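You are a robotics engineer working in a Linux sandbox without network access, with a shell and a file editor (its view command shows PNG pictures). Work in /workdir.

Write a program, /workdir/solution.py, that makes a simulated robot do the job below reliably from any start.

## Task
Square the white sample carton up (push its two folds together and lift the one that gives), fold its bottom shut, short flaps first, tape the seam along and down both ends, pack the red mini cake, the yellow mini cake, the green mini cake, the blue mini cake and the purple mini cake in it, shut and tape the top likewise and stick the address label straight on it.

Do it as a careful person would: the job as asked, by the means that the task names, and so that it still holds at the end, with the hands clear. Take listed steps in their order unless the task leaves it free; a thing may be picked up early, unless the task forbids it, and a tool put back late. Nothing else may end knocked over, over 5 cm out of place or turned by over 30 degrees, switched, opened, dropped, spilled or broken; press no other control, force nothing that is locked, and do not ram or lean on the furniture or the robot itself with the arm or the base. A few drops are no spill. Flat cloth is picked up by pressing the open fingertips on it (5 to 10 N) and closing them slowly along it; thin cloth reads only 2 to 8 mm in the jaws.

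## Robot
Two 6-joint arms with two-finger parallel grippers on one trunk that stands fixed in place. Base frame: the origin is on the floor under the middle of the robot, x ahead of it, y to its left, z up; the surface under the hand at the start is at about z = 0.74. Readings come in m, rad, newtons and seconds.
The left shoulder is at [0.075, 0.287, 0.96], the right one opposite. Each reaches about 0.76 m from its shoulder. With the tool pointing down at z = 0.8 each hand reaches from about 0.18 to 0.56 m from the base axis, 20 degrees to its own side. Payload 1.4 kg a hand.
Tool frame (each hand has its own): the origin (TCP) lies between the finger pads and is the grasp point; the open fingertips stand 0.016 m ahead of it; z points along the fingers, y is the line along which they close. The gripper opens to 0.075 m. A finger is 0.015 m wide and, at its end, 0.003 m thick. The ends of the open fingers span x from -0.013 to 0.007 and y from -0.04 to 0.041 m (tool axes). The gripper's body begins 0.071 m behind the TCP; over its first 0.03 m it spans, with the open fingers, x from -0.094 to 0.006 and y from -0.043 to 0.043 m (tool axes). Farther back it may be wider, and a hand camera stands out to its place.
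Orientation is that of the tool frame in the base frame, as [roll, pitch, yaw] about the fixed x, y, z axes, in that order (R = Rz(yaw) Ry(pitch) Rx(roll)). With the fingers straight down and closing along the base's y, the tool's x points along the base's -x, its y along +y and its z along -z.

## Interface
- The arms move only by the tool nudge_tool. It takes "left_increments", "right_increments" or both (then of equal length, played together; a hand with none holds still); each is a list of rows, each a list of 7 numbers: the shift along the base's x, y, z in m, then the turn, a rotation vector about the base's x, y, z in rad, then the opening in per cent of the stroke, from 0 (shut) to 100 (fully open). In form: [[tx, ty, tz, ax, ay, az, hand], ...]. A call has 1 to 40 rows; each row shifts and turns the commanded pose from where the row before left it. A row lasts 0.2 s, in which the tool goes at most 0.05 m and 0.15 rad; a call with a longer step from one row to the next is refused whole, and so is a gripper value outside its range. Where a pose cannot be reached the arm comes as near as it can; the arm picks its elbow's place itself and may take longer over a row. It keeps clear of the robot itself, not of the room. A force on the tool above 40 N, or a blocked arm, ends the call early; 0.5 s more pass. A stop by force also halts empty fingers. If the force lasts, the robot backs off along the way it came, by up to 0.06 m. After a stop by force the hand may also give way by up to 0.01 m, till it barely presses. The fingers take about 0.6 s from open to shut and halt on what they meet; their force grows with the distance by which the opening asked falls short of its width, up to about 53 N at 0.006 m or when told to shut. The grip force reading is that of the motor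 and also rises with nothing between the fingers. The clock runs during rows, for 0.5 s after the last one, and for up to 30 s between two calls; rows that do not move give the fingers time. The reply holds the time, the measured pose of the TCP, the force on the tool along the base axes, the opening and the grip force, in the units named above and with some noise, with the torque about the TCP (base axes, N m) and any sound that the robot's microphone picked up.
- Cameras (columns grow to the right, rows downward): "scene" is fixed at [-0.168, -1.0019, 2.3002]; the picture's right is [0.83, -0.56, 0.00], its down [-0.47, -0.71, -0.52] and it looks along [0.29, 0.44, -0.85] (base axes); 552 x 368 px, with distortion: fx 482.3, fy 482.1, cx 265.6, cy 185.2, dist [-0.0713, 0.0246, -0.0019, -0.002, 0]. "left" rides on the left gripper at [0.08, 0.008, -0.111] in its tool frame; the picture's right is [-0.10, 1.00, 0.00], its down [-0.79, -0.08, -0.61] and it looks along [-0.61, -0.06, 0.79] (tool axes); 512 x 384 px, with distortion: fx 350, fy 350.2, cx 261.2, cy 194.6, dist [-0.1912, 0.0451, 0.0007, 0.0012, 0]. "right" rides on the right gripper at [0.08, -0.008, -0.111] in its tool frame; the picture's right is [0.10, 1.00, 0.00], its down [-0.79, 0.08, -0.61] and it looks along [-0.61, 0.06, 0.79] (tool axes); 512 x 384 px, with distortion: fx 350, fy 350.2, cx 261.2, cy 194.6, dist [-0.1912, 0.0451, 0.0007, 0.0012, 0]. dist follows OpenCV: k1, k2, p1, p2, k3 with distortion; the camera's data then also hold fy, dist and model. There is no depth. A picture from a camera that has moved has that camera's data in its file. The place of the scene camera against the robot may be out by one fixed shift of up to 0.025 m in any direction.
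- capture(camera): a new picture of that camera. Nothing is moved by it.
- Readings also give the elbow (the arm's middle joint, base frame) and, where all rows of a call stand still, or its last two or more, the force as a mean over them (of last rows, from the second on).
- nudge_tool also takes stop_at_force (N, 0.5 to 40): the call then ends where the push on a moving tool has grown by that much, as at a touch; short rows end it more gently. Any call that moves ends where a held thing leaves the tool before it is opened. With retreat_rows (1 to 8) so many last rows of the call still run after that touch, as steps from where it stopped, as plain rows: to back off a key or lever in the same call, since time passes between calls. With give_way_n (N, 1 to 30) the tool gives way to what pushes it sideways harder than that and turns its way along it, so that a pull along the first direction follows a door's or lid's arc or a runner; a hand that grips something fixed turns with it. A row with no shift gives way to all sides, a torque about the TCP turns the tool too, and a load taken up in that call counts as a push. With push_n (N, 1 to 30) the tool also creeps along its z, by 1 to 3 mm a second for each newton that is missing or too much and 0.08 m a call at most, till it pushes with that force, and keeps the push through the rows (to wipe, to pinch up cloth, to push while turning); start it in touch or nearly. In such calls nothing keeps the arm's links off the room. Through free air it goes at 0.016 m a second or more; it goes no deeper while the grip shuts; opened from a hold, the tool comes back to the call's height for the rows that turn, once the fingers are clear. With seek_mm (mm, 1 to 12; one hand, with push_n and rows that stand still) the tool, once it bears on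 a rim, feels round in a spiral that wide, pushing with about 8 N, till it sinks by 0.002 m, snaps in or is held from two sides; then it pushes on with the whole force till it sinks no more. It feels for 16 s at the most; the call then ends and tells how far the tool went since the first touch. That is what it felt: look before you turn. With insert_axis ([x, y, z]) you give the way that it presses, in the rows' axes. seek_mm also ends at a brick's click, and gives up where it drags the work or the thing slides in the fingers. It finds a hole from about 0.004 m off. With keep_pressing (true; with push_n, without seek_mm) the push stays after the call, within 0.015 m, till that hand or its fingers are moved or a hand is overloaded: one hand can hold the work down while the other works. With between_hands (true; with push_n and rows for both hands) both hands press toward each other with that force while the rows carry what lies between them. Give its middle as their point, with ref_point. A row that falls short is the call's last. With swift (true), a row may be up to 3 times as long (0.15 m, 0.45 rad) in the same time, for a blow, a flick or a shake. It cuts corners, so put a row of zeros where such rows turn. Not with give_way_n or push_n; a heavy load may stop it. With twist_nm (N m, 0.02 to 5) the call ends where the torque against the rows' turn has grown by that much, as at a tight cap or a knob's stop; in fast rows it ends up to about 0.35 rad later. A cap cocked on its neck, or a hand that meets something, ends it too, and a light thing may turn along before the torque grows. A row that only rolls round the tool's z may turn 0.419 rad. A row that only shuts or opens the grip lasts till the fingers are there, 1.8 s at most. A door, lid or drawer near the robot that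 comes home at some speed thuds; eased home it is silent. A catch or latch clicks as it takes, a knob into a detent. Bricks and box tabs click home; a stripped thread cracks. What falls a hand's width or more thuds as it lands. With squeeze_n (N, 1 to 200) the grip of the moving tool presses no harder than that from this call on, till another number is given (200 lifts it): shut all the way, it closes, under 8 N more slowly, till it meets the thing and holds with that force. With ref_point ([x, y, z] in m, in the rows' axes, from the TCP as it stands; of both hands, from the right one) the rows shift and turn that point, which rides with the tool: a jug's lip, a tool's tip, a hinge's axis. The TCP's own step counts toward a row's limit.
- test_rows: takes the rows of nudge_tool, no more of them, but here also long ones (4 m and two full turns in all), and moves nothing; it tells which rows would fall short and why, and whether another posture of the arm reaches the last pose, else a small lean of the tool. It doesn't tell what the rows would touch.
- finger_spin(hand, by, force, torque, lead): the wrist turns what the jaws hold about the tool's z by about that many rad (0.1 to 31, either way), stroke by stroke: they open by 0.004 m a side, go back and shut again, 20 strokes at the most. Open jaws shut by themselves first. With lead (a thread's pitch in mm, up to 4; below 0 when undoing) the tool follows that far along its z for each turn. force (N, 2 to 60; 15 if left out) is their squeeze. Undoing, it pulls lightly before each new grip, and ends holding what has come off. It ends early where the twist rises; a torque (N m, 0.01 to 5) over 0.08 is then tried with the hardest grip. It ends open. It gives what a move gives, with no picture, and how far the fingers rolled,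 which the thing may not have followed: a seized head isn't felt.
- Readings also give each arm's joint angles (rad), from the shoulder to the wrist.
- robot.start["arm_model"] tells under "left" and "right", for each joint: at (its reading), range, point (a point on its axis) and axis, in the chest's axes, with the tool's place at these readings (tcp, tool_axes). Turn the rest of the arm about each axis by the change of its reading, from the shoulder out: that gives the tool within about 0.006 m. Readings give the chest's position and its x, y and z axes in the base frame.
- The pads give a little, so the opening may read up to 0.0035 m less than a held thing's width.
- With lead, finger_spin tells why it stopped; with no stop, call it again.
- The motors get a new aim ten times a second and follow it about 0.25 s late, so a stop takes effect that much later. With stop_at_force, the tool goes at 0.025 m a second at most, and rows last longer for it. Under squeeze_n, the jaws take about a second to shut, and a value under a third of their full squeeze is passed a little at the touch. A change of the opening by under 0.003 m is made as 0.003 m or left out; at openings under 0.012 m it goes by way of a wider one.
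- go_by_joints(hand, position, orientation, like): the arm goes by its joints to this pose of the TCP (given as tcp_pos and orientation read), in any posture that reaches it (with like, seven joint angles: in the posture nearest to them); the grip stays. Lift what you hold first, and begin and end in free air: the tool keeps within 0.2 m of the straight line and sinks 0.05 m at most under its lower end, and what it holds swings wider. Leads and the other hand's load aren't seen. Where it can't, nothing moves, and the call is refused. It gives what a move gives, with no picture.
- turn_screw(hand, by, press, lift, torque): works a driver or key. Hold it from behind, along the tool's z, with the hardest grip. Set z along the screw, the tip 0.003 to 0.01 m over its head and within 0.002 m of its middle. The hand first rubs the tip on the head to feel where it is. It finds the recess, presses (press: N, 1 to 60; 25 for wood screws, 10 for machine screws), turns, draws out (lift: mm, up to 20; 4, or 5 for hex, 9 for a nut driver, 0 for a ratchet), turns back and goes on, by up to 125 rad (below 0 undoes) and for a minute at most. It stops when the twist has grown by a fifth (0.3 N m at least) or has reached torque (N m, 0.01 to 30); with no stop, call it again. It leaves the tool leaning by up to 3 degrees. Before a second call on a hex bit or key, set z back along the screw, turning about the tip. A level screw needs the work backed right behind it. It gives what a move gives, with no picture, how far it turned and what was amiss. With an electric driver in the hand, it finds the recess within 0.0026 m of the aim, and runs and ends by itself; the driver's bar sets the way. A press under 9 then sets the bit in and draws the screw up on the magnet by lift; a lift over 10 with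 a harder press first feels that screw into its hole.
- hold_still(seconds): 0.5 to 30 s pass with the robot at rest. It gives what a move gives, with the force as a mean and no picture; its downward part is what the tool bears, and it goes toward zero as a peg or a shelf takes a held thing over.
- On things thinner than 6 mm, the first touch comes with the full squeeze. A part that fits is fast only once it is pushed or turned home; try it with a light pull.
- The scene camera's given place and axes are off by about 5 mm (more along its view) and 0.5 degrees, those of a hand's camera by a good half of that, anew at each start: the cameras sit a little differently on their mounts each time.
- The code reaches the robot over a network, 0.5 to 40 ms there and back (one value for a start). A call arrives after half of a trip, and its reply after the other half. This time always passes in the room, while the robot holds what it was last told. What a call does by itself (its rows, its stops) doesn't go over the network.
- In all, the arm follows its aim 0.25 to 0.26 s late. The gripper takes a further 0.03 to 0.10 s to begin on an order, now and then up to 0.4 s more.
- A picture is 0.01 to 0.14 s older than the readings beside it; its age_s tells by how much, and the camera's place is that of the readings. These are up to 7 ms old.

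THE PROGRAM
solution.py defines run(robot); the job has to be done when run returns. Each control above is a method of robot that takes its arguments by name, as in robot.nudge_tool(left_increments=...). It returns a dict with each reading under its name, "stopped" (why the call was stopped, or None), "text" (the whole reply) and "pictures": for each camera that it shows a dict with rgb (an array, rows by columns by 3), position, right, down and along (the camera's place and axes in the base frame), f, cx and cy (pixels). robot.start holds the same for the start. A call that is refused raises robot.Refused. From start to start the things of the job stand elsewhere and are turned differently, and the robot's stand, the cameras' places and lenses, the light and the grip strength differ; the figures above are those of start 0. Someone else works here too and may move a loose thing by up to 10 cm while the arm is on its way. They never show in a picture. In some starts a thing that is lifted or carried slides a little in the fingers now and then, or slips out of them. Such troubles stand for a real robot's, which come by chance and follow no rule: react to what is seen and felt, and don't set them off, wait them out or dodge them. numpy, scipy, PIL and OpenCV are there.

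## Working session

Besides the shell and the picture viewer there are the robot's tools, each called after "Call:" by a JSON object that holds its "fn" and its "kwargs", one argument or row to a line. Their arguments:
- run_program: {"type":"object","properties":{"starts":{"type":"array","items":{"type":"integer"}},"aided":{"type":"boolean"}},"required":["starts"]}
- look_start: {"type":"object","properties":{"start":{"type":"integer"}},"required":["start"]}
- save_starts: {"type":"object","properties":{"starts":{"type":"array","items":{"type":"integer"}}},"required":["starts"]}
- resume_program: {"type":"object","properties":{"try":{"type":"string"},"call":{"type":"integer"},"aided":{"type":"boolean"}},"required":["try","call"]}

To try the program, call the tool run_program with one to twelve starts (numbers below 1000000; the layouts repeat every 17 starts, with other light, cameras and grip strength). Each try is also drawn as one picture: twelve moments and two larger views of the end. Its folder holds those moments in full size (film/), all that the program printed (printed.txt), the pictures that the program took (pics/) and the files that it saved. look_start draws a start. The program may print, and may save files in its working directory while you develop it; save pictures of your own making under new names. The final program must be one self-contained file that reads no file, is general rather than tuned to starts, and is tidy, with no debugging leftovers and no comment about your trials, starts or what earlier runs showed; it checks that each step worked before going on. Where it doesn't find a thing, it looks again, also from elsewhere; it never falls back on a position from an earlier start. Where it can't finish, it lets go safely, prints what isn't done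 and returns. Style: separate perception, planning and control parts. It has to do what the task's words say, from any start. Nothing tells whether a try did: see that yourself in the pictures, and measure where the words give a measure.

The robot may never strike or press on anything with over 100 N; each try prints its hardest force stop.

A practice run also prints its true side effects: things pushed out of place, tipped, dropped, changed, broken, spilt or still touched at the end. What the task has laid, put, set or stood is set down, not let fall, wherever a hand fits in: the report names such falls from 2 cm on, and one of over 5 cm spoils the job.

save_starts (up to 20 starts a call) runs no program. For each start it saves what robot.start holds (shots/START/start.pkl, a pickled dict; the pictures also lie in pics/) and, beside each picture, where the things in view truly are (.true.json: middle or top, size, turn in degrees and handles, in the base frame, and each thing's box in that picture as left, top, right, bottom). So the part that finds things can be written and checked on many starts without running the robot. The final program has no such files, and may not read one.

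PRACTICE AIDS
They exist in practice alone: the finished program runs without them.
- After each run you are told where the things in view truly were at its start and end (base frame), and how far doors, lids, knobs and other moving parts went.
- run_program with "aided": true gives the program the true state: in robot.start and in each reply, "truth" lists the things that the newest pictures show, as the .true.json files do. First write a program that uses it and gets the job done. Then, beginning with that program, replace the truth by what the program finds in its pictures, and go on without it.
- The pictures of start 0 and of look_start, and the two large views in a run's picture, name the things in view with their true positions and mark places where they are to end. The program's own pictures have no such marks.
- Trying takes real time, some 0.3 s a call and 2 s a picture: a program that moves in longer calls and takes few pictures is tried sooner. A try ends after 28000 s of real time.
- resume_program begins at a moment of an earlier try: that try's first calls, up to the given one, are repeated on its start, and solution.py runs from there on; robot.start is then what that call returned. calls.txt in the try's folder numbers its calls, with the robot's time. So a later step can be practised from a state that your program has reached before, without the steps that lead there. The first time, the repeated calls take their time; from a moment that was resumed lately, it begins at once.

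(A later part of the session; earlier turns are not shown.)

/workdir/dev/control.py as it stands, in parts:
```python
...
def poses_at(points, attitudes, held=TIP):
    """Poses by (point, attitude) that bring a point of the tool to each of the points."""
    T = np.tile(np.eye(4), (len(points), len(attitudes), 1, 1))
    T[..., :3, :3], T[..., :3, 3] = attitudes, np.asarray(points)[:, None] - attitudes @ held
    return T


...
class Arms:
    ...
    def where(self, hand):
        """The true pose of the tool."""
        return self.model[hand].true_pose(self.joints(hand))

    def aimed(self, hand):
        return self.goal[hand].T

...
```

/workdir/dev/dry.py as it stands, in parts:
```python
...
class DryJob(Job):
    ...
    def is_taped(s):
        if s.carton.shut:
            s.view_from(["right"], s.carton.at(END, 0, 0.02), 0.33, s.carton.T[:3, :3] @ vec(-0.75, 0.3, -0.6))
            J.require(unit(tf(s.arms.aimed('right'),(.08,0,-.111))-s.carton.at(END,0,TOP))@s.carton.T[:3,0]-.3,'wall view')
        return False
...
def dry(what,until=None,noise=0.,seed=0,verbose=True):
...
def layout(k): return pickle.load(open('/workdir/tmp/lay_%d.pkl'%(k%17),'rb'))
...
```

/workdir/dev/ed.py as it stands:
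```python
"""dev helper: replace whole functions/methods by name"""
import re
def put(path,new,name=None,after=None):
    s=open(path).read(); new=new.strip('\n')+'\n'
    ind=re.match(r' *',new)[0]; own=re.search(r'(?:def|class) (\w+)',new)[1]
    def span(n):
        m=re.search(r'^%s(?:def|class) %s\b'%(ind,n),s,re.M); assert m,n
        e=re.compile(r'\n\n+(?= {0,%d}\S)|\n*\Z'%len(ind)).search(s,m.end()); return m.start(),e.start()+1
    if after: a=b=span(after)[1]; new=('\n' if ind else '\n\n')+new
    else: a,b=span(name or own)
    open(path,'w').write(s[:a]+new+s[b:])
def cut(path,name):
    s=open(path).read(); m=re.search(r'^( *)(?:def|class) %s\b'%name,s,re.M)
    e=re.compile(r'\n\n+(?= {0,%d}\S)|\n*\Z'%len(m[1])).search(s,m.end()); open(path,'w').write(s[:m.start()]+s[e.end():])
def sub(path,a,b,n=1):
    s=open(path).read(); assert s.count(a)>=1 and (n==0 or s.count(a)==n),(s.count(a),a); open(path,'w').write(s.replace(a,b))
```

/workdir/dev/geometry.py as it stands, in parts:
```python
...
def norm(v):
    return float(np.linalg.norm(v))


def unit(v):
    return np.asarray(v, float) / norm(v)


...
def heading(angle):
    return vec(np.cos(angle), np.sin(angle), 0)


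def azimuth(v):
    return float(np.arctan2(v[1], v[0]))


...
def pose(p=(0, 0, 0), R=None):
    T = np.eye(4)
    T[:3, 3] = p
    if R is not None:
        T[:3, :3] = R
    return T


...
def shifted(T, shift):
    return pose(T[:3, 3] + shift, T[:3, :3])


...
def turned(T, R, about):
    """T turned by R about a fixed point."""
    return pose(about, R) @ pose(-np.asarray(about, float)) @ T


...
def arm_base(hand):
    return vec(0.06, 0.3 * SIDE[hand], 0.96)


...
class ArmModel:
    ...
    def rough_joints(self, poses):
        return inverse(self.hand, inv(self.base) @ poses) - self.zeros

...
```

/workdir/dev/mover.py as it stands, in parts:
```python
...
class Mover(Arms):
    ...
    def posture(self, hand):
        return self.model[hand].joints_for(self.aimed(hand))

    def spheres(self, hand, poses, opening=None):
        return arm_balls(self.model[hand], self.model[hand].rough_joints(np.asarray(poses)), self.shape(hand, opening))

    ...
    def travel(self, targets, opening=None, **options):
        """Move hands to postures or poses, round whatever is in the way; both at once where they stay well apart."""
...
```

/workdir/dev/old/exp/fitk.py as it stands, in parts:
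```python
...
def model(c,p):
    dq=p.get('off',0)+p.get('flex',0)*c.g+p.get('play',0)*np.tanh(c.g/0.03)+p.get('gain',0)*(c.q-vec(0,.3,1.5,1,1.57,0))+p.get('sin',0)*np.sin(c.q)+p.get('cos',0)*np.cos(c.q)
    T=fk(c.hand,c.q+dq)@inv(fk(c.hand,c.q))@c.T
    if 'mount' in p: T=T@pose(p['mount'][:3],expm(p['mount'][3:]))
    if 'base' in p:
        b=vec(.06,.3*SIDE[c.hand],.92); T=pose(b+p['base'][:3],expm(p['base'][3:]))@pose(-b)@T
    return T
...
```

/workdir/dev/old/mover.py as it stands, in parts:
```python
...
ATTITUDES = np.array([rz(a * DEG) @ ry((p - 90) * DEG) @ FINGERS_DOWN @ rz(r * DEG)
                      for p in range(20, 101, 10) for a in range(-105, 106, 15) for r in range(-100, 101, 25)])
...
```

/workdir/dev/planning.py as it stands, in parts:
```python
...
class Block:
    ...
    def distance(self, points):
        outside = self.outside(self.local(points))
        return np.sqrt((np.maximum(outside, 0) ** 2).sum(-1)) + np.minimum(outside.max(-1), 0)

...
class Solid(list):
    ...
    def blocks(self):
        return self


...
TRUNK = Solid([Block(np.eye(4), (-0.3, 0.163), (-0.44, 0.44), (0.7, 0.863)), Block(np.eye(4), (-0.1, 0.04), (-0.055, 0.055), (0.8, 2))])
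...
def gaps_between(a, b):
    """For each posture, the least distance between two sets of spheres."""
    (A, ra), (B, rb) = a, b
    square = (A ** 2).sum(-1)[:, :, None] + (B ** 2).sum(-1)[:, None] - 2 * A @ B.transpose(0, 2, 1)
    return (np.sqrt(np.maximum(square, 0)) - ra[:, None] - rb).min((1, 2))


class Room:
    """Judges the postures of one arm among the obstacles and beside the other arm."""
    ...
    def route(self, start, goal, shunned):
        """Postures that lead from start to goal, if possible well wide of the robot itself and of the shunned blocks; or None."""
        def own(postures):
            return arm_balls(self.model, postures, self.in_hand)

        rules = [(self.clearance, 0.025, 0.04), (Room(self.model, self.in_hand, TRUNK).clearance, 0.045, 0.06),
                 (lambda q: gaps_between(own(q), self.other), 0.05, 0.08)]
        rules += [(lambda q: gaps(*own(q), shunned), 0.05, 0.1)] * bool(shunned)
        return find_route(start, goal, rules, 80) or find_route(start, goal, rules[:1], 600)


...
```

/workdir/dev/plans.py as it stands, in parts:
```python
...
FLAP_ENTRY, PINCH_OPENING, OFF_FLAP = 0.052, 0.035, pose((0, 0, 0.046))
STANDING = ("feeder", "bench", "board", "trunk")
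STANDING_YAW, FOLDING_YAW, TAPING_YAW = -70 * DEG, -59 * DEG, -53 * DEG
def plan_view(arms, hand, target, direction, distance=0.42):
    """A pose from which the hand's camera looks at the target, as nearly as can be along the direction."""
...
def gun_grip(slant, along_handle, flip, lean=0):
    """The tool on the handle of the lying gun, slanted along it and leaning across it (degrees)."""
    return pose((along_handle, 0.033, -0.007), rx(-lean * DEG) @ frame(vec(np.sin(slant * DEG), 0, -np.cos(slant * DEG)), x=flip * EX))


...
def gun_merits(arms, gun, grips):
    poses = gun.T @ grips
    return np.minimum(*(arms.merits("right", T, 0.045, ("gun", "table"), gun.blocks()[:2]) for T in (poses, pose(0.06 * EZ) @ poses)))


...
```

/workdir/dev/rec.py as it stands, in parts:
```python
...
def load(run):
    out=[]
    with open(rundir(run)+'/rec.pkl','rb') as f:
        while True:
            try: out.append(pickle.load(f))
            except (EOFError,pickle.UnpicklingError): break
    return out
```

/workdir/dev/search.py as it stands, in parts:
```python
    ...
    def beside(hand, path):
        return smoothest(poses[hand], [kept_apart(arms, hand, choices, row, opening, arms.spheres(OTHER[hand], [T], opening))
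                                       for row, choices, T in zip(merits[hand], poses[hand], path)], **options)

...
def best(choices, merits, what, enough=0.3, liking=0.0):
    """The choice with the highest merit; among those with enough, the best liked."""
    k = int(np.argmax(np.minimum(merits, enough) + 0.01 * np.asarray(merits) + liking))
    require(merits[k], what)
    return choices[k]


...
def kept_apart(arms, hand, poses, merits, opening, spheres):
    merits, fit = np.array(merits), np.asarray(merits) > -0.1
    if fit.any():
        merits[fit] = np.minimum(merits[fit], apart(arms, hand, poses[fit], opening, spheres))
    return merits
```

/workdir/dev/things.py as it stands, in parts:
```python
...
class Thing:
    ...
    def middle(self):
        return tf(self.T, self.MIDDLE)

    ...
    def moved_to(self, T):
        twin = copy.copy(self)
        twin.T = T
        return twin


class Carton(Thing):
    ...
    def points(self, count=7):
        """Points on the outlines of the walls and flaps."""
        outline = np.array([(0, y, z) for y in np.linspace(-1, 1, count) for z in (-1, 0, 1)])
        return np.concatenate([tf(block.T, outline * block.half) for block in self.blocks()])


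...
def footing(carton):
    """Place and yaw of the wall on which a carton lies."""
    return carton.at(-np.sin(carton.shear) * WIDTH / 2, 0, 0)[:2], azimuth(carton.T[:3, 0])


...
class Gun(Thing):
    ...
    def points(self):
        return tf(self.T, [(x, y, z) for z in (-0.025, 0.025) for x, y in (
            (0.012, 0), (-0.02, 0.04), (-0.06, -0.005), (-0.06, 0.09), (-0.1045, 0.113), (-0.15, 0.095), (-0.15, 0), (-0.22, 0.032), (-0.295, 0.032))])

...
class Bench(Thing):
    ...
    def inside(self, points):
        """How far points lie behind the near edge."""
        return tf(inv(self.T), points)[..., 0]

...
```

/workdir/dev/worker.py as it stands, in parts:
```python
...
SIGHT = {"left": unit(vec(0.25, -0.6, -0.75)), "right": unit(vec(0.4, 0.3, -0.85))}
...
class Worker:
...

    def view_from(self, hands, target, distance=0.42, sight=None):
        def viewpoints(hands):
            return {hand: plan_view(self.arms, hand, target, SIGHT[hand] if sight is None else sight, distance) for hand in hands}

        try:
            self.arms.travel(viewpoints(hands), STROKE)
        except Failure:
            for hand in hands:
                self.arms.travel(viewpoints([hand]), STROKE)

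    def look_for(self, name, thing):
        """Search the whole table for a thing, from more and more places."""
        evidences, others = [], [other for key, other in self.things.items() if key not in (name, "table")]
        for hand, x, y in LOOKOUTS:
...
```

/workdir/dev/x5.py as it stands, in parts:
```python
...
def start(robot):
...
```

```bash
cd /workdir/dev; cat > /tmp/e.py <<'E'
from ed import *
put('plans.py','''def plan_view(arms, hand, target, direction, distance=0.42, beside=None):
    """A pose from which the hand's camera looks at the target, as nearly as can be along the direction, and past the other hand
    where it is or at the pose beside."""
    sight = unit(vec(-0.47, -0.046 * SIDE[hand], 0.88))
    attitudes = ATTITUDES[ATTITUDES @ sight @ unit(direction) > 0.6]
    poses = np.concatenate([poses_at([target], attitudes, EYE + reach * sight)[0] for reach in (distance, distance - 0.07)])
    other, radii = arms.spheres(OTHER[hand], arms.aimed(OTHER[hand]) if beside is None else beside)
    merits = kept_apart(arms, hand, poses, arms.merits(hand, poses, STROKE, alone=False, ends=0), STROKE, (other, radii + 0.02)) - 0.1
    eyes = poses[:, :3, 3] + poses[:, :3, :3] @ EYE
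    line = eyes[:, None] + np.linspace(0.1, 0.7, 7)[:, None] * (target - eyes)[:, None]
    hidden = np.clip(0.05 - gaps_between((line, np.zeros(7)), (other, radii)), 0, 0.1)
    swing = np.abs(arms.model[hand].rough_joints(poses) - arms.posture(hand)).max(1)
    liking = 0.4 * poses[:, :3, :3] @ sight @ unit(direction) - 0.025 * swing - 2 * hidden + 0.3 * np.linalg.norm(eyes - target, axis=1)
    return best(poses, merits, "look", 0.2, np.where(merits > 0, liking, -9))
''')
sub('plans.py','''STANDING = ("feeder"''','''EYE = vec(0.08, 0, -0.111)
STANDING = ("feeder"''')
put('worker.py','''    def view_from(self, hands, target, distance=0.42, sight=None):
        def viewpoints(hands):
            poses = {}
            for hand in hands:
                poses[hand] = plan_view(self.arms, hand, target, SIGHT[hand] if sight is None else sight, distance, poses.get(OTHER[hand]))
            return poses

        try:
            self.arms.travel(viewpoints(hands), STROKE)
        except Failure:
            for hand in hands:
                self.arms.travel(viewpoints([hand]), STROKE)
''')
sub('planning.py','''        rules = [(self.clearance, 0.025, 0.04), (Room(self.model, self.in_hand, TRUNK).clearance, 0.045, 0.06),
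                 (lambda q: gaps_between(own(q), self.other), 0.05, 0.08)]
''','''        def to_other(postures):
            return gaps_between(own(postures), self.other)

        if to_other(goal)[0] < -0.008:
            return None
        rules = [(self.clearance, 0.025, 0.04), (Room(self.model, self.in_hand, TRUNK).clearance, 0.045, 0.06), (to_other, 0.05, 0.08)]
''')
E
./py /tmp/e.py; cat > synth.py <<'E'
"""synth.py until seeds...: dry runs on made-up layouts"""
from dry import *
def synth(seed):
    r=np.random.default_rng(seed)
    while True:
        L=dict(layout(int(r.integers(17)))); B=L['bench'].T
        M=pose((r.uniform(-.05,.05),r.uniform(-.05,.05),0))@pose((.35,-.25,0),rz(r.uniform(-6,6)*DEG))@pose((-.35,.25,0))
        L={n:t.moved_to(M@t.T) if hasattr(t,'T') else t for n,t in L.items()}; b=L['bench']
        if not(.155<-b.inside(vec(0,0,0))<.345 and abs(azimuth(b.T[:3,0]))<6.5*DEG): continue
        for n,(d,a) in dict(gun=(.025,10),carton=(.025,12),feeder=(.025,10),**{c:(.035,0) for c in COLOURS}).items():
            t=L[n]; L[n]=t.moved_to(turned(shifted(t.T,np.r_[r.uniform(-d,d,2),0]),rz(r.uniform(-a,a)*DEG),t.middle))
        pts={'gun':L['gun'].points(),'carton':L['carton'].points(19),**{c:L[c].middle+.0275*np.array([heading(k*PI/4) for k in range(8)]) for c in COLOURS}}
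        if all(min(bl.distance(p).min() for bl in L[o].blocks())>.012 for n,p in pts.items() for o in ('gun','carton','feeder','board',*COLOURS) if o!=n) \
           and all(b.inside(p).min()>-.03*(n=='carton') for n,p in pts.items()) and norm(L['gun'].middle[:2]-arm_base('right')[:2])<.67 and norm(L['feeder'].T[:2,3]-arm_base('left')[:2])<.73: return L
if __name__=='__main__':
    until=sys.argv[1] if sys.argv[1]!='-' else None
    for k in map(int,sys.argv[2:]):
        L=synth(k); g=L['gun']; p,y=footing(L['carton']); job,out,t=dry(L,until,.6,k,False)
        print(k,'gun',g.middle[:2].round(2),round(azimuth(g.T[:3,0])/DEG),'carton',p.round(2),round(y/DEG),'feeder',L['feeder'].T[:2,3].round(2),' | '.join(out),flush=True)
E
sed -i "s/-.3,'wall view'/-.2,'wall view'/" dry.py; export OMP_NUM_THREADS=1 OPENBLAS_NUM_THREADS=1; time (seq 0 19 | LOW=0.0 xargs -P2 -I{} ./py synth.py - {} | sort -n | cut -c1-400)
```

```text
0 gun [ 0.62 -0.56] 38 carton [ 0.47 -0.14] -59 feeder [0.69 0.08] 
1 gun [ 0.44 -0.68] -9 carton [ 0.44 -0.28] -100 feeder [0.58 0.06] 
2 gun [ 0.61 -0.53] 1 carton [ 0.53 -0.15] -75 feeder [ 0.7  -0.01] upend: stand the carton up -0.01
3 gun [ 0.53 -0.51] 4 carton [ 0.47 -0.12] -93 feeder [0.68 0.03] 
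4 gun [ 0.59 -0.63] 45 carton [ 0.46 -0.14] -64 feeder [0.61 0.09] bottom FAILED TypeError("'NoneType' object is not subscriptable") ['move the tape gun -9.00'] ['close', 'stage_gun', 'move_gun', 'take_gun']
5 gun [ 0.49 -0.62] 13 carton [ 0.44 -0.21] -51 feeder [0.59 0.18] 
6 gun [ 0.59 -0.59] 15 carton [ 0.46 -0.2 ] -98 feeder [0.6  0.09] 
7 gun [ 0.5  -0.62] 20 carton [ 0.43 -0.22] -79 feeder [0.55 0.07] 
8 gun [ 0.54 -0.76] 8 carton [ 0.5  -0.35] -91 feeder [ 0.63 -0.08] 
9 gun [ 0.57 -0.64] 46 carton [ 0.42 -0.17] -68 feeder [0.57 0.06] bottom FAILED TypeError("'NoneType' object is not subscriptable") ['move the tape gun -9.00'] ['close', 'stage_gun', 'move_gun', 'take_gun']
10 gun [ 0.58 -0.56] 37 carton [ 0.4  -0.16] -50 feeder [0.53 0.09] 
11 gun [ 0.52 -0.6 ] 22 carton [ 0.41 -0.14] -65 feeder [0.62 0.05] 
12 gun [ 0.48 -0.74] 41 carton [ 0.44 -0.32] -42 feeder [ 0.6 -0. ] bottom FAILED TypeError("'NoneType' object is not subscriptable") ['move the tape gun -9.00'] ['close', 'stage_gun', 'move_gun', 'take_gun']
13 gun [ 0.53 -0.66] 25 carton [ 0.52 -0.23] -114 feeder [0.62 0.02] 
14 gun [ 0.6  -0.63] 10 carton [ 0.49 -0.22] -56 feeder [0.59 0.13] 
15 gun [ 0.52 -0.58] 0 carton [ 0.33 -0.21] -91 feeder [0.54 0.15] 
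16 gun [ 0.58 -0.59] -17 carton [ 0.52 -0.19] -116 feeder [0.66 0.05] 
17 gun [ 0.61 -0.44] 4 carton [ 0.5  -0.08] -73 feeder [0.68 0.2 ] 
18 gun [ 0.57 -0.61] 20 carton [ 0.43 -0.2 ] -86 feeder [0.64 0.1 ] 
19 gun [ 0.57 -0.58] 20 carton [ 0.45 -0.17] -88 feeder [0.63 0.12] 
real	5m48.799s
user	11m25.661s
sys	0m5.311s
```

```bash
cd /workdir/dev; cat > /tmp/x.py <<'E'
from synth import *
for k,L in [('s%d'%k,synth(k)) for k in (4,9,12,0)]+[(k,layout(k)) for k in (2,10,5,16)]:
    d=Dry(pickle.load(open('/workdir/shots/3/start.pkl','rb'))); job=DryJob(d); job.things.update({n:t for n,t in L.items() if n!='carton'}); arms=job.arms; g=L['gun']
    print(k,g.middle[:2].round(2),round(azimuth(g.T[:3,0])/DEG))
    for sl,al in ((10,-.215),(10,-.185),(25,-.2),(25,-.185),(40,-.195)):
        print('  ',sl,al,(100*gun_merits(arms,g,np.array([gun_grip(sl,al,-1,lean) for lean in (0,7,14,21,28,35,42)]))).round())
E
./py /tmp/x.py; grep -h "gun" ../runs/082_start163/log.txt ../runs/072_start146/log.txt ../runs/*_start104/log.txt | cut -c1-150 | grep -v FOUND | head -24
```

```text
s4 [ 0.59 -0.63] 45
   10 -0.215 [-102.  -76.  -54.  -40.   15.    5.   -2.]
   10 -0.185 [-106.  -79.  -57.  -42.  -22.  -22.  -22.]
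   25 -0.2 [-98. -71. -52. -38.  19.  25.  14.]
   25 -0.185 [-99. -72. -52. -38.  11.  10.  -6.]
   40 -0.195 [-95. -70. -52. -38.  16.  35.  48.]
s9 [ 0.57 -0.64] 46
   10 -0.215 [-96. -69. -51. -36.  17.   5.  -2.]
   10 -0.185 [-98. -72. -52. -38. -22. -22. -22.]
   25 -0.2 [-94. -67. -50. -35.  23.  25.  14.]
   25 -0.185 [-94. -67. -50. -35.  11.  10.  -6.]
   40 -0.195 [-94. -69. -51. -38.  17.  36.  46.]
s12 [ 0.48 -0.74] 41
   10 -0.215 [-94. -68. -50. -35.  17.   5.  -2.]
   10 -0.185 [-93. -67. -49. -35. -22. -22. -22.]
   25 -0.2 [-98. -71. -52. -38.  19.  25.  14.]
   25 -0.185 [-96. -70. -51. -37.  11.  10.  -6.]
   40 -0.195 [-105.  -81.  -58.  -45.   -4.   27.   30.]
s0 [ 0.62 -0.56] 38
   10 -0.215 [-77. -56. -42.   8.  17.   5.  -2.]
   10 -0.185 [-86. -62. -48. -35. -22. -22. -22.]
   25 -0.2 [-63. -48. -34.  25.  38.  25.  14.]
   25 -0.185 [-66. -50. -36.  16.  11.  10.  -6.]
   40 -0.195 [-53. -40.  13.  34.  47.  57.  49.]
2 [ 0.57 -0.62] 36
   10 -0.215 [-71. -52. -38.  18.  17.   5.  -2.]
   10 -0.185 [-78. -57. -43. -11. -22. -22. -22.]
   25 -0.2 [-60. -46.  -6.  28.  38.  25.  14.]
   25 -0.185 [-62. -47. -34.  16.  11.  10.  -6.]
   40 -0.195 [-54. -40.  13.  34.  48.  57.  49.]
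10 [ 0.47 -0.68] 41
   10 -0.215 [-57. -42.  11.  30.  17.   5.  -2.]
   10 -0.185 [-57. -42.   0. -11. -22. -22. -22.]
   25 -0.2 [-58. -44.   7.  33.  38.  25.  14.]
   25 -0.185 [-57. -43.   9.  16.  11.  10.  -6.]
   40 -0.195 [-62. -48. -34.  24.  32.  32.  33.]
5 [ 0.6  -0.64] -17
   10 -0.215 [-56. -51. -47. -44. -40. -37. -34.]
   10 -0.185 [-77. -70. -63. -58. -55. -52. -49.]
   25 -0.2 [-33.   8.  18.  25.  30.  25.  14.]
   25 -0.185 [-40. -36.  -2.  11.  11.  10.  -6.]
   40 -0.195 [43. 47. 51. 55. 58. 57. 49.]
16 [ 0.52 -0.68] -1
   10 -0.215 [-47. -37.  12.  29.  17.   5.  -2.]
   10 -0.185 [-57. -48. -38. -11. -22. -22. -22.]
   25 -0.2 [ 6. 26. 39. 43. 38. 25. 14.]
   25 -0.185 [-35.  18.  23.  16.  11.  10.  -6.]
   40 -0.195 [40. 50. 58. 60. 60. 57. 49.]
THING 85 gun off -0 0 1.2 like 0.91 ERR -6 -1 0.9
LIFT 91 right gun width 0.0219
THING 281 gun off 1 -5 2.4 like 0.98 ERR -6 -1 0.4
LIFT 287 right gun width 0.0219
THING 639 gun off -1 2 0.6 like 0.97 ERR -5 -2 -0.0
LIFT 646 right gun width 0.0219
THING 745 gun off -3 1 0.0 like 0.99 ERR -6 -3 -0.0
LIFT 753 right gun width 0.0218
THING 764 gun off 3 5 4.2 like 0.95 ERR -5 -2 0.1
THING 86 gun off 1 0 0.6 like 0.93 ERR -5 1 0.5
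LIFT 92 right gun width 0.0219
THING 256 gun off -4 -1 0.6 like 0.97 ERR -6 0 0.6
LIFT 262 right gun width 0.0219
THING 184 gun off -2 -4 0.0 like 0.94 ERR -6 -2 -0.4
LIFT 191 right gun width 0.0218
THING 336 gun off 1 -1 -1.2 like 0.99 ERR -5 -1 -0.2
LIFT 342 right gun width 0.0218
```

Call:
{"fn": "run_program", "kwargs": {
  "starts": [255,256,257,260,267,271],
  "aided": true
}}

```text
start 255: the program ran to its end; ended at 443 s after 290 calls; force stops 0; side effects: none; picture: runs/085_start255/film.png
truly, at the start (base frame, m): white sample carton middle [0.352, -0.234, 0.742], turned -110.0 degrees; mini cake middle [0.302, 0.277, 0.76], turned -38.0 degrees; white sample carton inside top [0.311, -0.218, 0.828], turned -110.0 degrees; mini cake middle [0.262, 0.041, 0.76], turned -45.0 degrees; mini cake middle [0.376, -0.052, 0.76], turned 84.0 degrees; mini cake middle [0.437, 0.163, 0.76], turned -39.0 degrees; mini cake middle [0.333, 0.132, 0.76], turned -127.0 degrees; address label middle [0.555, -0.042, 0.815], turned -113.0 degrees; white sample carton left wall middle [0.365, -0.201, 0.749], turned to 2.0 degrees (shut 90.0, open 0.0); white sample carton left bottom flap middle [0.28, -0.17, 0.749], turned to 0.0 degrees (shut 90.0, open 0.0); white sample carton front bottom flap middle [0.264, -0.201, 0.742], turned to 0.0 degrees (shut 90.0, open 0.0); white sample carton left top flap middle [0.449, -0.232, 0.749], turned to 0.0 degrees (shut 90.0, open 0.0); white sample carton front top flap middle [0.44, -0.267, 0.742], turned to 0.0 degrees (shut 90.0, open 0.0); white sample carton back wall middle [0.293, -0.393, 0.752], turned to 178.0 degrees (shut 90.0, open 0.0); label feeder middle [0.579, -0.052, 0.777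], turned -113.0 degrees; white sample carton back bottom flap middle [0.205, -0.36, 0.752], turned to 0.0 degrees (shut 90.0, open 0.0)
truly, at the end (base frame, m): white sample carton middle [0.366, -0.159, 0.742], turned -82.0 degrees; mini cake middle [0.302, 0.277, 0.76], turned -38.0 degrees; white sample carton inside top [0.322, -0.166, 0.829], turned -82.0 degrees; mini cake middle [0.269, 0.073, 0.76], turned -61.0 degrees; mini cake middle [0.52, 0.075, 0.76], turned 115.0 degrees; mini cake middle [0.437, 0.163, 0.76], turned -39.0 degrees; mini cake middle [0.333, 0.132, 0.76], turned -127.0 degrees; address label middle [0.555, -0.042, 0.815], turned -113.0 degrees; white sample carton left wall middle [0.361, -0.125, 0.749], turned to 2.0 degrees (shut 90.0, open 0.0); white sample carton left bottom flap middle [0.272, -0.137, 0.749], turned to 0.1 degrees (shut 90.0, open 0.0); white sample carton back bottom flap middle [0.296, -0.341, 0.751], turned to 0.1 degrees (shut 90.0, open 0.0); white sample carton front bottom flap middle [0.273, -0.172, 0.742], turned to 0.0 degrees (shut 90.0, open 0.0); white sample carton right bottom flap middle [0.305, -0.375, 0.745], turned to 0.0 degrees (shut 90.0, open 0.0); white sample carton left top flap middle [0.45, -0.112, 0.749], turned to 0.1 degrees (shut 90.0, open 0.0); white sample carton back wall middle [0.389, -0.328, 0.752], turned to 178.0 degrees (shut 90.0, open 0.0); white sample carton front top flap middle [0.459, -0.147, 0.742], turned to -0.0 degrees (shut 90.0, open 0.0)
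truly, parts that move: white sample carton left wall turns from 90 (shut) to 0 (open) degrees: 2 at the start, 2 to 2 on the way, 2 at the end; white sample carton left bottom flap turns from 90 (shut) to 0 (open) degrees: 0 at the start, 0 to 0.1 on the way, 0.1 at the end; white sample carton front bottom flap turns from 90 (shut) to 0 (open) degrees: 0 at the start, 0 to 0 on the way, 0 at the end; white sample carton left top flap turns from 90 (shut) to 0 (open) degrees: 0 at the start, 0 to 0.1 on the way, 0.1 at the end; white sample carton front top flap turns from 90 (shut) to 0 (open) degrees: 0 at the start, 0 to 0 on the way, -0 at the end; white sample carton back wall turns from 90 (shut) to 0 (open) degrees: 178 at the start, 178 to 178 on the way, 178 at the end; white sample carton back bottom flap turns from 90 (shut) to 0 (open) degrees: 0 at the start, 0 to 0.1 on the way, 0.1 at the end; white sample carton right wall turns from 90 (shut) to 0 (open) degrees: 2 at the start, 2 to 2 on the way, 2 at the end
Trouble: the fingertip has slipped off the fold.
Trouble: the fingertip has slipped off the fold.
Trouble: the fingertip has slipped off the fold.
Trouble: the fingertip has slipped off the fold.
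Trouble: the fingertip has slipped off the fold.
Trouble: the fingertip has slipped off the fold.
reached upend

start 256: the program ran to its end; ended at 1414 s after 778 calls; force stops 0; side effects: none; picture: runs/085_start256/film.png
truly, at the start (base frame, m): white sample carton middle [0.523, -0.15, 0.742], turned -87.0 degrees; mini cake middle [0.572, 0.283, 0.76], turned 4.0 degrees; white sample carton inside top [0.479, -0.153, 0.828], turned -87.0 degrees; mini cake middle [0.436, 0.159, 0.76], turned -23.0 degrees; mini cake middle [0.446, 0.062, 0.76], turned -95.0 degrees; mini cake middle [0.595, 0.198, 0.76], turned -27.0 degrees; mini cake middle [0.588, 0.034, 0.76], turned -5.0 degrees; address label middle [0.712, 0.004, 0.815], turned -69.0 degrees; white sample carton left bottom flap middle [0.431, -0.12, 0.749], turned to 0.0 degrees (shut 90.0, open 0.0); white sample carton front bottom flap middle [0.429, -0.156, 0.742], turned to 0.0 degrees (shut 90.0, open 0.0); white sample carton left wall middle [0.521, -0.115, 0.749], turned to 2.0 degrees (shut 90.0, open 0.0); white sample carton back bottom flap middle [0.439, -0.325, 0.752], turned to 0.0 degrees (shut 90.0, open 0.0); white sample carton right bottom flap middle [0.445, -0.36, 0.745], turned to -0.0 degrees (shut 90.0, open 0.0); white sample carton back wall middle [0.532, -0.32, 0.752], turned to 178.0 degrees (shut 90.0, open 0.0); white sample carton left top flap middle [0.611, -0.11, 0.749], turned to 0.0 degrees (shut 90.0, open 0.0); white sample carton front top flap middle [0.617, -0.145, 0.742], turned to 0.0 degrees (shut 90.0, open 0.0)
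truly, at the end (base frame, m): white sample carton middle [0.522, -0.171, 0.792], turned -56.0 degrees; address label middle [0.44, -0.202, 0.845], turned -145.0 degrees; white sample carton back top flap middle [0.414, -0.244, 0.843], turned to 90.2 degrees (shut 90.0, open 0.0); white sample carton back wall middle [0.378, -0.268, 0.792], turned to 89.9 degrees (shut 90.0, open 0.0); white sample carton right top flap middle [0.494, -0.284, 0.839], turned to 90.0 degrees (shut 90.0, open 0.0); white sample carton left top flap middle [0.406, -0.154, 0.839], turned to 90.0 degrees (shut 90.0, open 0.0); white sample carton right wall middle [0.518, -0.32, 0.792], turned to 90.1 degrees (shut 90.0, open 0.0); white sample carton front top flap middle [0.486, -0.195, 0.843], turned to 90.3 degrees (shut 90.0, open 0.0)
truly, parts that move: white sample carton left bottom flap turns from 90 (shut) to 0 (open) degrees: 0 at the start, -0.1 to 102.6 on the way, 89.7 at the end; white sample carton front bottom flap turns from 90 (shut) to 0 (open) degrees: 0 at the start, -53.4 to 90.3 on the way, 90 at the end; white sample carton left wall turns from 90 (shut) to 0 (open) degrees: 2 at the start, 2 to 135 on the way, 90.1 at the end; white sample carton back bottom flap turns from 90 (shut) to 0 (open) degrees: 0 at the start, -52 to 90.3 on the way, 90 at the end; white sample carton right bottom flap turns from 90 (shut) to 0 (open) degrees: -0 at the start, -1.4 to 151.4 on the way, 89.7 at the end; white sample carton back wall turns from 90 (shut) to 0 (open) degrees: 178 at the start, 45 to 178 on the way, 89.9 at the end; white sample carton left top flap turns from 90 (shut) to 0 (open) degrees: 0 at the start, -0.1 to 102.5 on the way, 90 at the end; white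 sample carton front top flap turns from 90 (shut) to 0 (open) degrees: 0 at the start, -43 to 90.3 on the way, 90.3 at the end
reached end

start 257: the program ran to its end; ended at 1661 s after 950 calls; force stops 0; side effects: none; picture: runs/085_start257/film.png
truly, at the start (base frame, m): white sample carton middle [0.429, -0.158, 0.742], turned -62.0 degrees; mini cake middle [0.357, 0.211, 0.76], turned 75.0 degrees; white sample carton inside top [0.389, -0.179, 0.828], turned -62.0 degrees; mini cake middle [0.449, 0.257, 0.76], turned 110.0 degrees; mini cake middle [0.302, 0.042, 0.76], turned 172.0 degrees; mini cake middle [0.493, 0.066, 0.76], turned 116.0 degrees; mini cake middle [0.385, 0.06, 0.76], turned -89.0 degrees; address label middle [0.599, 0.064, 0.815], turned -105.0 degrees; white sample carton left bottom flap middle [0.333, -0.169, 0.749], turned to 0.0 degrees (shut 90.0, open 0.0); white sample carton left wall middle [0.412, -0.127, 0.749], turned to 2.0 degrees (shut 90.0, open 0.0); white sample carton front bottom flap middle [0.346, -0.202, 0.742], turned to 0.0 degrees (shut 90.0, open 0.0); white sample carton left top flap middle [0.492, -0.085, 0.749], turned to 0.0 degrees (shut 90.0, open 0.0); white sample carton front top flap middle [0.512, -0.114, 0.742], turned to 0.0 degrees (shut 90.0, open 0.0); white sample carton back bottom flap middle [0.425, -0.352, 0.752], turned to 0.0 degrees (shut 90.0, open 0.0); white sample carton back wall middle [0.508, -0.308, 0.752], turned to 178.0 degrees (shut 90.0, open 0.0); white sample carton back top flap middle [0.591, -0.264, 0.752], turned to 0.0 degrees (shut 90.0, open 0.0)
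truly, at the end (base frame, m): white sample carton middle [0.522, -0.17, 0.792], turned -53.0 degrees; address label middle [0.442, -0.209, 0.845], turned -142.0 degrees; white sample carton back top flap middle [0.418, -0.249, 0.843], turned to 90.2 degrees (shut 90.0, open 0.0); white sample carton back wall middle [0.384, -0.275, 0.792], turned to 90.6 degrees (shut 90.0, open 0.0); white sample carton right top flap middle [0.5, -0.286, 0.839], turned to 89.9 degrees (shut 90.0, open 0.0); white sample carton left top flap middle [0.406, -0.159, 0.839], turned to 89.9 degrees (shut 90.0, open 0.0); white sample carton right wall middle [0.526, -0.32, 0.792], turned to 89.4 degrees (shut 90.0, open 0.0); white sample carton front top flap middle [0.487, -0.196, 0.843], turned to 90.2 degrees (shut 90.0, open 0.0)
truly, parts that move: white sample carton left bottom flap turns from 90 (shut) to 0 (open) degrees: 0 at the start, -0.5 to 103.3 on the way, 89.7 at the end; white sample carton left wall turns from 90 (shut) to 0 (open) degrees: 2 at the start, 2 to 135 on the way, 89.4 at the end; white sample carton front bottom flap turns from 90 (shut) to 0 (open) degrees: 0 at the start, -53.5 to 90.3 on the way, 90 at the end; white sample carton left top flap turns from 90 (shut) to 0 (open) degrees: 0 at the start, -0.4 to 102.4 on the way, 89.9 at the end; white sample carton front top flap turns from 90 (shut) to 0 (open) degrees: 0 at the start, -43 to 90.3 on the way, 90.2 at the end; white sample carton back bottom flap turns from 90 (shut) to 0 (open) degrees: 0 at the start, -42.8 to 90.3 on the way, 90 at the end; white sample carton back wall turns from 90 (shut) to 0 (open) degrees: 178 at the start, 45 to 178 on the way, 90.6 at the end; white sample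 carton back top flap turns from 90 (shut) to 0 (open) degrees: 0 at the start, -53 to 90.3 on the way, 90.2 at the end
Trouble: the carton has not opened.
Trouble: the carton has not opened.
Trouble: the fingertip has slipped off the fold.
Trouble: the carton has not tipped over.
Trouble: the tape gun has lost touch with the carton.
reached end

start 260: the program ran to its end; ended at 1362 s after 754 calls; force stops 0; side effects: none; picture: runs/085_start260/film.png
truly, at the start (base frame, m): white sample carton middle [0.549, -0.247, 0.742], turned -110.0 degrees; mini cake middle [0.39, 0.066, 0.76], turned 1.0 degrees; white sample carton inside top [0.507, -0.232, 0.828], turned -110.0 degrees; mini cake middle [0.657, 0.17, 0.76], turned 126.0 degrees; mini cake middle [0.385, -0.093, 0.76], turned -87.0 degrees; mini cake middle [0.557, 0.041, 0.76], turned -45.0 degrees; mini cake middle [0.519, -0.05, 0.76], turned 107.0 degrees; address label middle [0.673, -0.009, 0.815], turned -82.0 degrees; white sample carton front bottom flap middle [0.46, -0.215, 0.742], turned to 0.0 degrees (shut 90.0, open 0.0); white sample carton left bottom flap middle [0.476, -0.183, 0.749], turned to 0.0 degrees (shut 90.0, open 0.0); white sample carton back bottom flap middle [0.403, -0.375, 0.752], turned to 0.0 degrees (shut 90.0, open 0.0); white sample carton left wall middle [0.561, -0.214, 0.749], turned to 2.0 degrees (shut 90.0, open 0.0); white sample carton right bottom flap middle [0.395, -0.41, 0.745], turned to -0.0 degrees (shut 90.0, open 0.0); white sample carton back wall middle [0.492, -0.407, 0.752], turned to 178.0 degrees (shut 90.0, open 0.0); white sample carton left top flap middle [0.645, -0.244, 0.749], turned to 0.0 degrees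 (shut 90.0, open 0.0); white sample carton front top flap middle [0.637, -0.278, 0.742], turned to 0.0 degrees (shut 90.0, open 0.0)
truly, at the end (base frame, m): white sample carton middle [0.522, -0.182, 0.792], turned -55.0 degrees; address label middle [0.443, -0.212, 0.845], turned -144.0 degrees; white sample carton back top flap middle [0.415, -0.257, 0.843], turned to 90.2 degrees (shut 90.0, open 0.0); white sample carton back wall middle [0.379, -0.282, 0.792], turned to 90.3 degrees (shut 90.0, open 0.0); white sample carton right top flap middle [0.495, -0.297, 0.839], turned to 90.0 degrees (shut 90.0, open 0.0); white sample carton left top flap middle [0.406, -0.167, 0.839], turned to 90.0 degrees (shut 90.0, open 0.0); white sample carton right wall middle [0.52, -0.332, 0.792], turned to 89.7 degrees (shut 90.0, open 0.0); white sample carton front top flap middle [0.486, -0.207, 0.843], turned to 90.2 degrees (shut 90.0, open 0.0)
truly, parts that move: white sample carton front bottom flap turns from 90 (shut) to 0 (open) degrees: 0 at the start, -53.6 to 90.3 on the way, 90 at the end; white sample carton left bottom flap turns from 90 (shut) to 0 (open) degrees: 0 at the start, 0 to 103.1 on the way, 89.7 at the end; white sample carton back bottom flap turns from 90 (shut) to 0 (open) degrees: 0 at the start, -52.1 to 90.3 on the way, 90 at the end; white sample carton left wall turns from 90 (shut) to 0 (open) degrees: 2 at the start, 2 to 135 on the way, 89.7 at the end; white sample carton right bottom flap turns from 90 (shut) to 0 (open) degrees: -0 at the start, -0.7 to 152.1 on the way, 89.7 at the end; white sample carton back wall turns from 90 (shut) to 0 (open) degrees: 178 at the start, 45 to 178 on the way, 90.3 at the end; white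 sample carton left top flap turns from 90 (shut) to 0 (open) degrees: 0 at the start, 0 to 103.7 on the way, 90 at the end; white sample carton front top flap turns from 90 (shut) to 0 (open) degrees: 0 at the start, -43.4 to 90.3 on the way, 90.2 at the end
reached end

start 267: the program ran to its end; ended at 1356 s after 777 calls; force stops 0; side effects: none; picture: runs/085_start267/film.png
truly, at the start (base frame, m): white sample carton middle [0.446, -0.323, 0.742], turned -95.0 degrees; mini cake middle [0.437, 0.052, 0.76], turned 58.0 degrees; white sample carton inside top [0.402, -0.319, 0.828], turned -95.0 degrees; mini cake middle [0.365, -0.042, 0.76], turned -45.0 degrees; mini cake middle [0.357, -0.129, 0.76], turned -105.0 degrees; mini cake middle [0.522, 0.063, 0.76], turned 106.0 degrees; mini cake middle [0.452, -0.155, 0.76], turned -154.0 degrees; address label middle [0.603, -0.071, 0.815], turned -95.0 degrees; white sample carton left bottom flap middle [0.359, -0.281, 0.749], turned to 0.0 degrees (shut 90.0, open 0.0); white sample carton front bottom flap middle [0.352, -0.315, 0.742], turned to 0.0 degrees (shut 90.0, open 0.0); white sample carton left wall middle [0.449, -0.288, 0.749], turned to 2.0 degrees (shut 90.0, open 0.0); white sample carton left top flap middle [0.539, -0.296, 0.749], turned to 0.0 degrees (shut 90.0, open 0.0); white sample carton back bottom flap middle [0.338, -0.485, 0.752], turned to 0.0 degrees (shut 90.0, open 0.0); white sample carton front top flap middle [0.539, -0.331, 0.742], turned to 0.0 degrees (shut 90.0, open 0.0); white sample carton back wall middle [0.432, -0.492, 0.752], turned to 178.0 degrees (shut 90.0, open 0.0); white sample carton back top flap middle [0.525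, -0.5, 0.752], turned to 0.0 degrees (shut 90.0, open 0.0)
truly, at the end (base frame, m): white sample carton middle [0.505, -0.173, 0.792], turned -54.0 degrees; address label middle [0.424, -0.206, 0.845], turned -142.0 degrees; white sample carton back top flap middle [0.399, -0.249, 0.843], turned to 90.2 degrees (shut 90.0, open 0.0); white sample carton back wall middle [0.364, -0.274, 0.792], turned to 89.9 degrees (shut 90.0, open 0.0); white sample carton right top flap middle [0.481, -0.288, 0.839], turned to 90.0 degrees (shut 90.0, open 0.0); white sample carton left top flap middle [0.388, -0.16, 0.839], turned to 90.0 degrees (shut 90.0, open 0.0); white sample carton right wall middle [0.505, -0.323, 0.792], turned to 90.1 degrees (shut 90.0, open 0.0); white sample carton front top flap middle [0.47, -0.198, 0.843], turned to 90.2 degrees (shut 90.0, open 0.0)
truly, parts that move: white sample carton left bottom flap turns from 90 (shut) to 0 (open) degrees: 0 at the start, 0 to 102.6 on the way, 89.7 at the end; white sample carton front bottom flap turns from 90 (shut) to 0 (open) degrees: 0 at the start, -52.9 to 90.3 on the way, 90 at the end; white sample carton left wall turns from 90 (shut) to 0 (open) degrees: 2 at the start, 2 to 135 on the way, 90.1 at the end; white sample carton left top flap turns from 90 (shut) to 0 (open) degrees: 0 at the start, -1.8 to 100.4 on the way, 90 at the end; white sample carton back bottom flap turns from 90 (shut) to 0 (open) degrees: 0 at the start, -42.7 to 90.3 on the way, 90 at the end; white sample carton front top flap turns from 90 (shut) to 0 (open) degrees: 0 at the start, -52.1 to 90.3 on the way, 90.2 at the end; white sample carton back wall turns from 90 (shut) to 0 (open) degrees: 178 at the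 start, 45 to 178 on the way, 89.9 at the end; white sample carton back top flap turns from 90 (shut) to 0 (open) degrees: 0 at the start, -53.4 to 90.3 on the way, 90.2 at the end
reached end

start 271: the program ran to its end; ended at 1520 s after 847 calls; force stops 0; side effects: none; picture: runs/085_start271/film.png
truly, at the start (base frame, m): white sample carton middle [0.49, -0.29, 0.742], turned -87.0 degrees; mini cake middle [0.456, 0.11, 0.76], turned -114.0 degrees; white sample carton inside top [0.446, -0.292, 0.828], turned -87.0 degrees; mini cake middle [0.398, -0.107, 0.76], turned -101.0 degrees; mini cake middle [0.483, 0.245, 0.76], turned -121.0 degrees; mini cake middle [0.393, 0.022, 0.76], turned -87.0 degrees; mini cake middle [0.512, -0.111, 0.76], turned 98.0 degrees; address label middle [0.589, 0.03, 0.815], turned -69.0 degrees; white sample carton left bottom flap middle [0.398, -0.26, 0.749], turned to 0.0 degrees (shut 90.0, open 0.0); white sample carton front bottom flap middle [0.396, -0.295, 0.742], turned to 0.0 degrees (shut 90.0, open 0.0); white sample carton left wall middle [0.488, -0.255, 0.749], turned to 2.0 degrees (shut 90.0, open 0.0); white sample carton back bottom flap middle [0.407, -0.465, 0.752], turned to 0.0 degrees (shut 90.0, open 0.0); white sample carton left top flap middle [0.578, -0.249, 0.749], turned to 0.0 degrees (shut 90.0, open 0.0); white sample carton front top flap middle [0.584, -0.284, 0.742], turned to 0.0 degrees (shut 90.0, open 0.0); white sample carton back wall middle [0.5, -0.459, 0.752], turned to 178.0 degrees (shut 90.0, open 0.0); white sample carton back top flap middle [0.594, -0.454, 0.752], turned to 0.0 degrees (shut 90.0, open 0.0)
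truly, at the end (base frame, m): white sample carton middle [0.52, -0.167, 0.792], turned -53.0 degrees; address label middle [0.441, -0.207, 0.845], turned -143.0 degrees; white sample carton back top flap middle [0.415, -0.245, 0.843], turned to 90.2 degrees (shut 90.0, open 0.0); white sample carton back wall middle [0.381, -0.27, 0.792], turned to 90.0 degrees (shut 90.0, open 0.0); white sample carton right top flap middle [0.497, -0.282, 0.839], turned to 90.0 degrees (shut 90.0, open 0.0); white sample carton left top flap middle [0.403, -0.156, 0.839], turned to 90.0 degrees (shut 90.0, open 0.0); white sample carton right wall middle [0.523, -0.317, 0.792], turned to 90.0 degrees (shut 90.0, open 0.0); white sample carton front top flap middle [0.486, -0.193, 0.843], turned to 90.2 degrees (shut 90.0, open 0.0)
truly, parts that move: white sample carton left bottom flap turns from 90 (shut) to 0 (open) degrees: 0 at the start, -2 to 104 on the way, 89.7 at the end; white sample carton front bottom flap turns from 90 (shut) to 0 (open) degrees: 0 at the start, -53.2 to 90.3 on the way, 90 at the end; white sample carton left wall turns from 90 (shut) to 0 (open) degrees: 2 at the start, 2 to 135 on the way, 90 at the end; white sample carton back bottom flap turns from 90 (shut) to 0 (open) degrees: 0 at the start, -42.6 to 90.3 on the way, 90 at the end; white sample carton left top flap turns from 90 (shut) to 0 (open) degrees: 0 at the start, 0 to 102.9 on the way, 90 at the end; white sample carton front top flap turns from 90 (shut) to 0 (open) degrees: 0 at the start, -42.9 to 90.3 on the way, 90.2 at the end; white sample carton back wall turns from 90 (shut) to 0 (open) degrees: 178 at the start, 45 to 178 on the way, 90 at the end; white sample carton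 back top flap turns from 90 (shut) to 0 (open) degrees: 0 at the start, -52.9 to 90.3 on the way, 90.2 at the end
Trouble: there is no room or reach to take the tape gun.
Trouble: the tape gun has lost touch with the carton.
reached end
```

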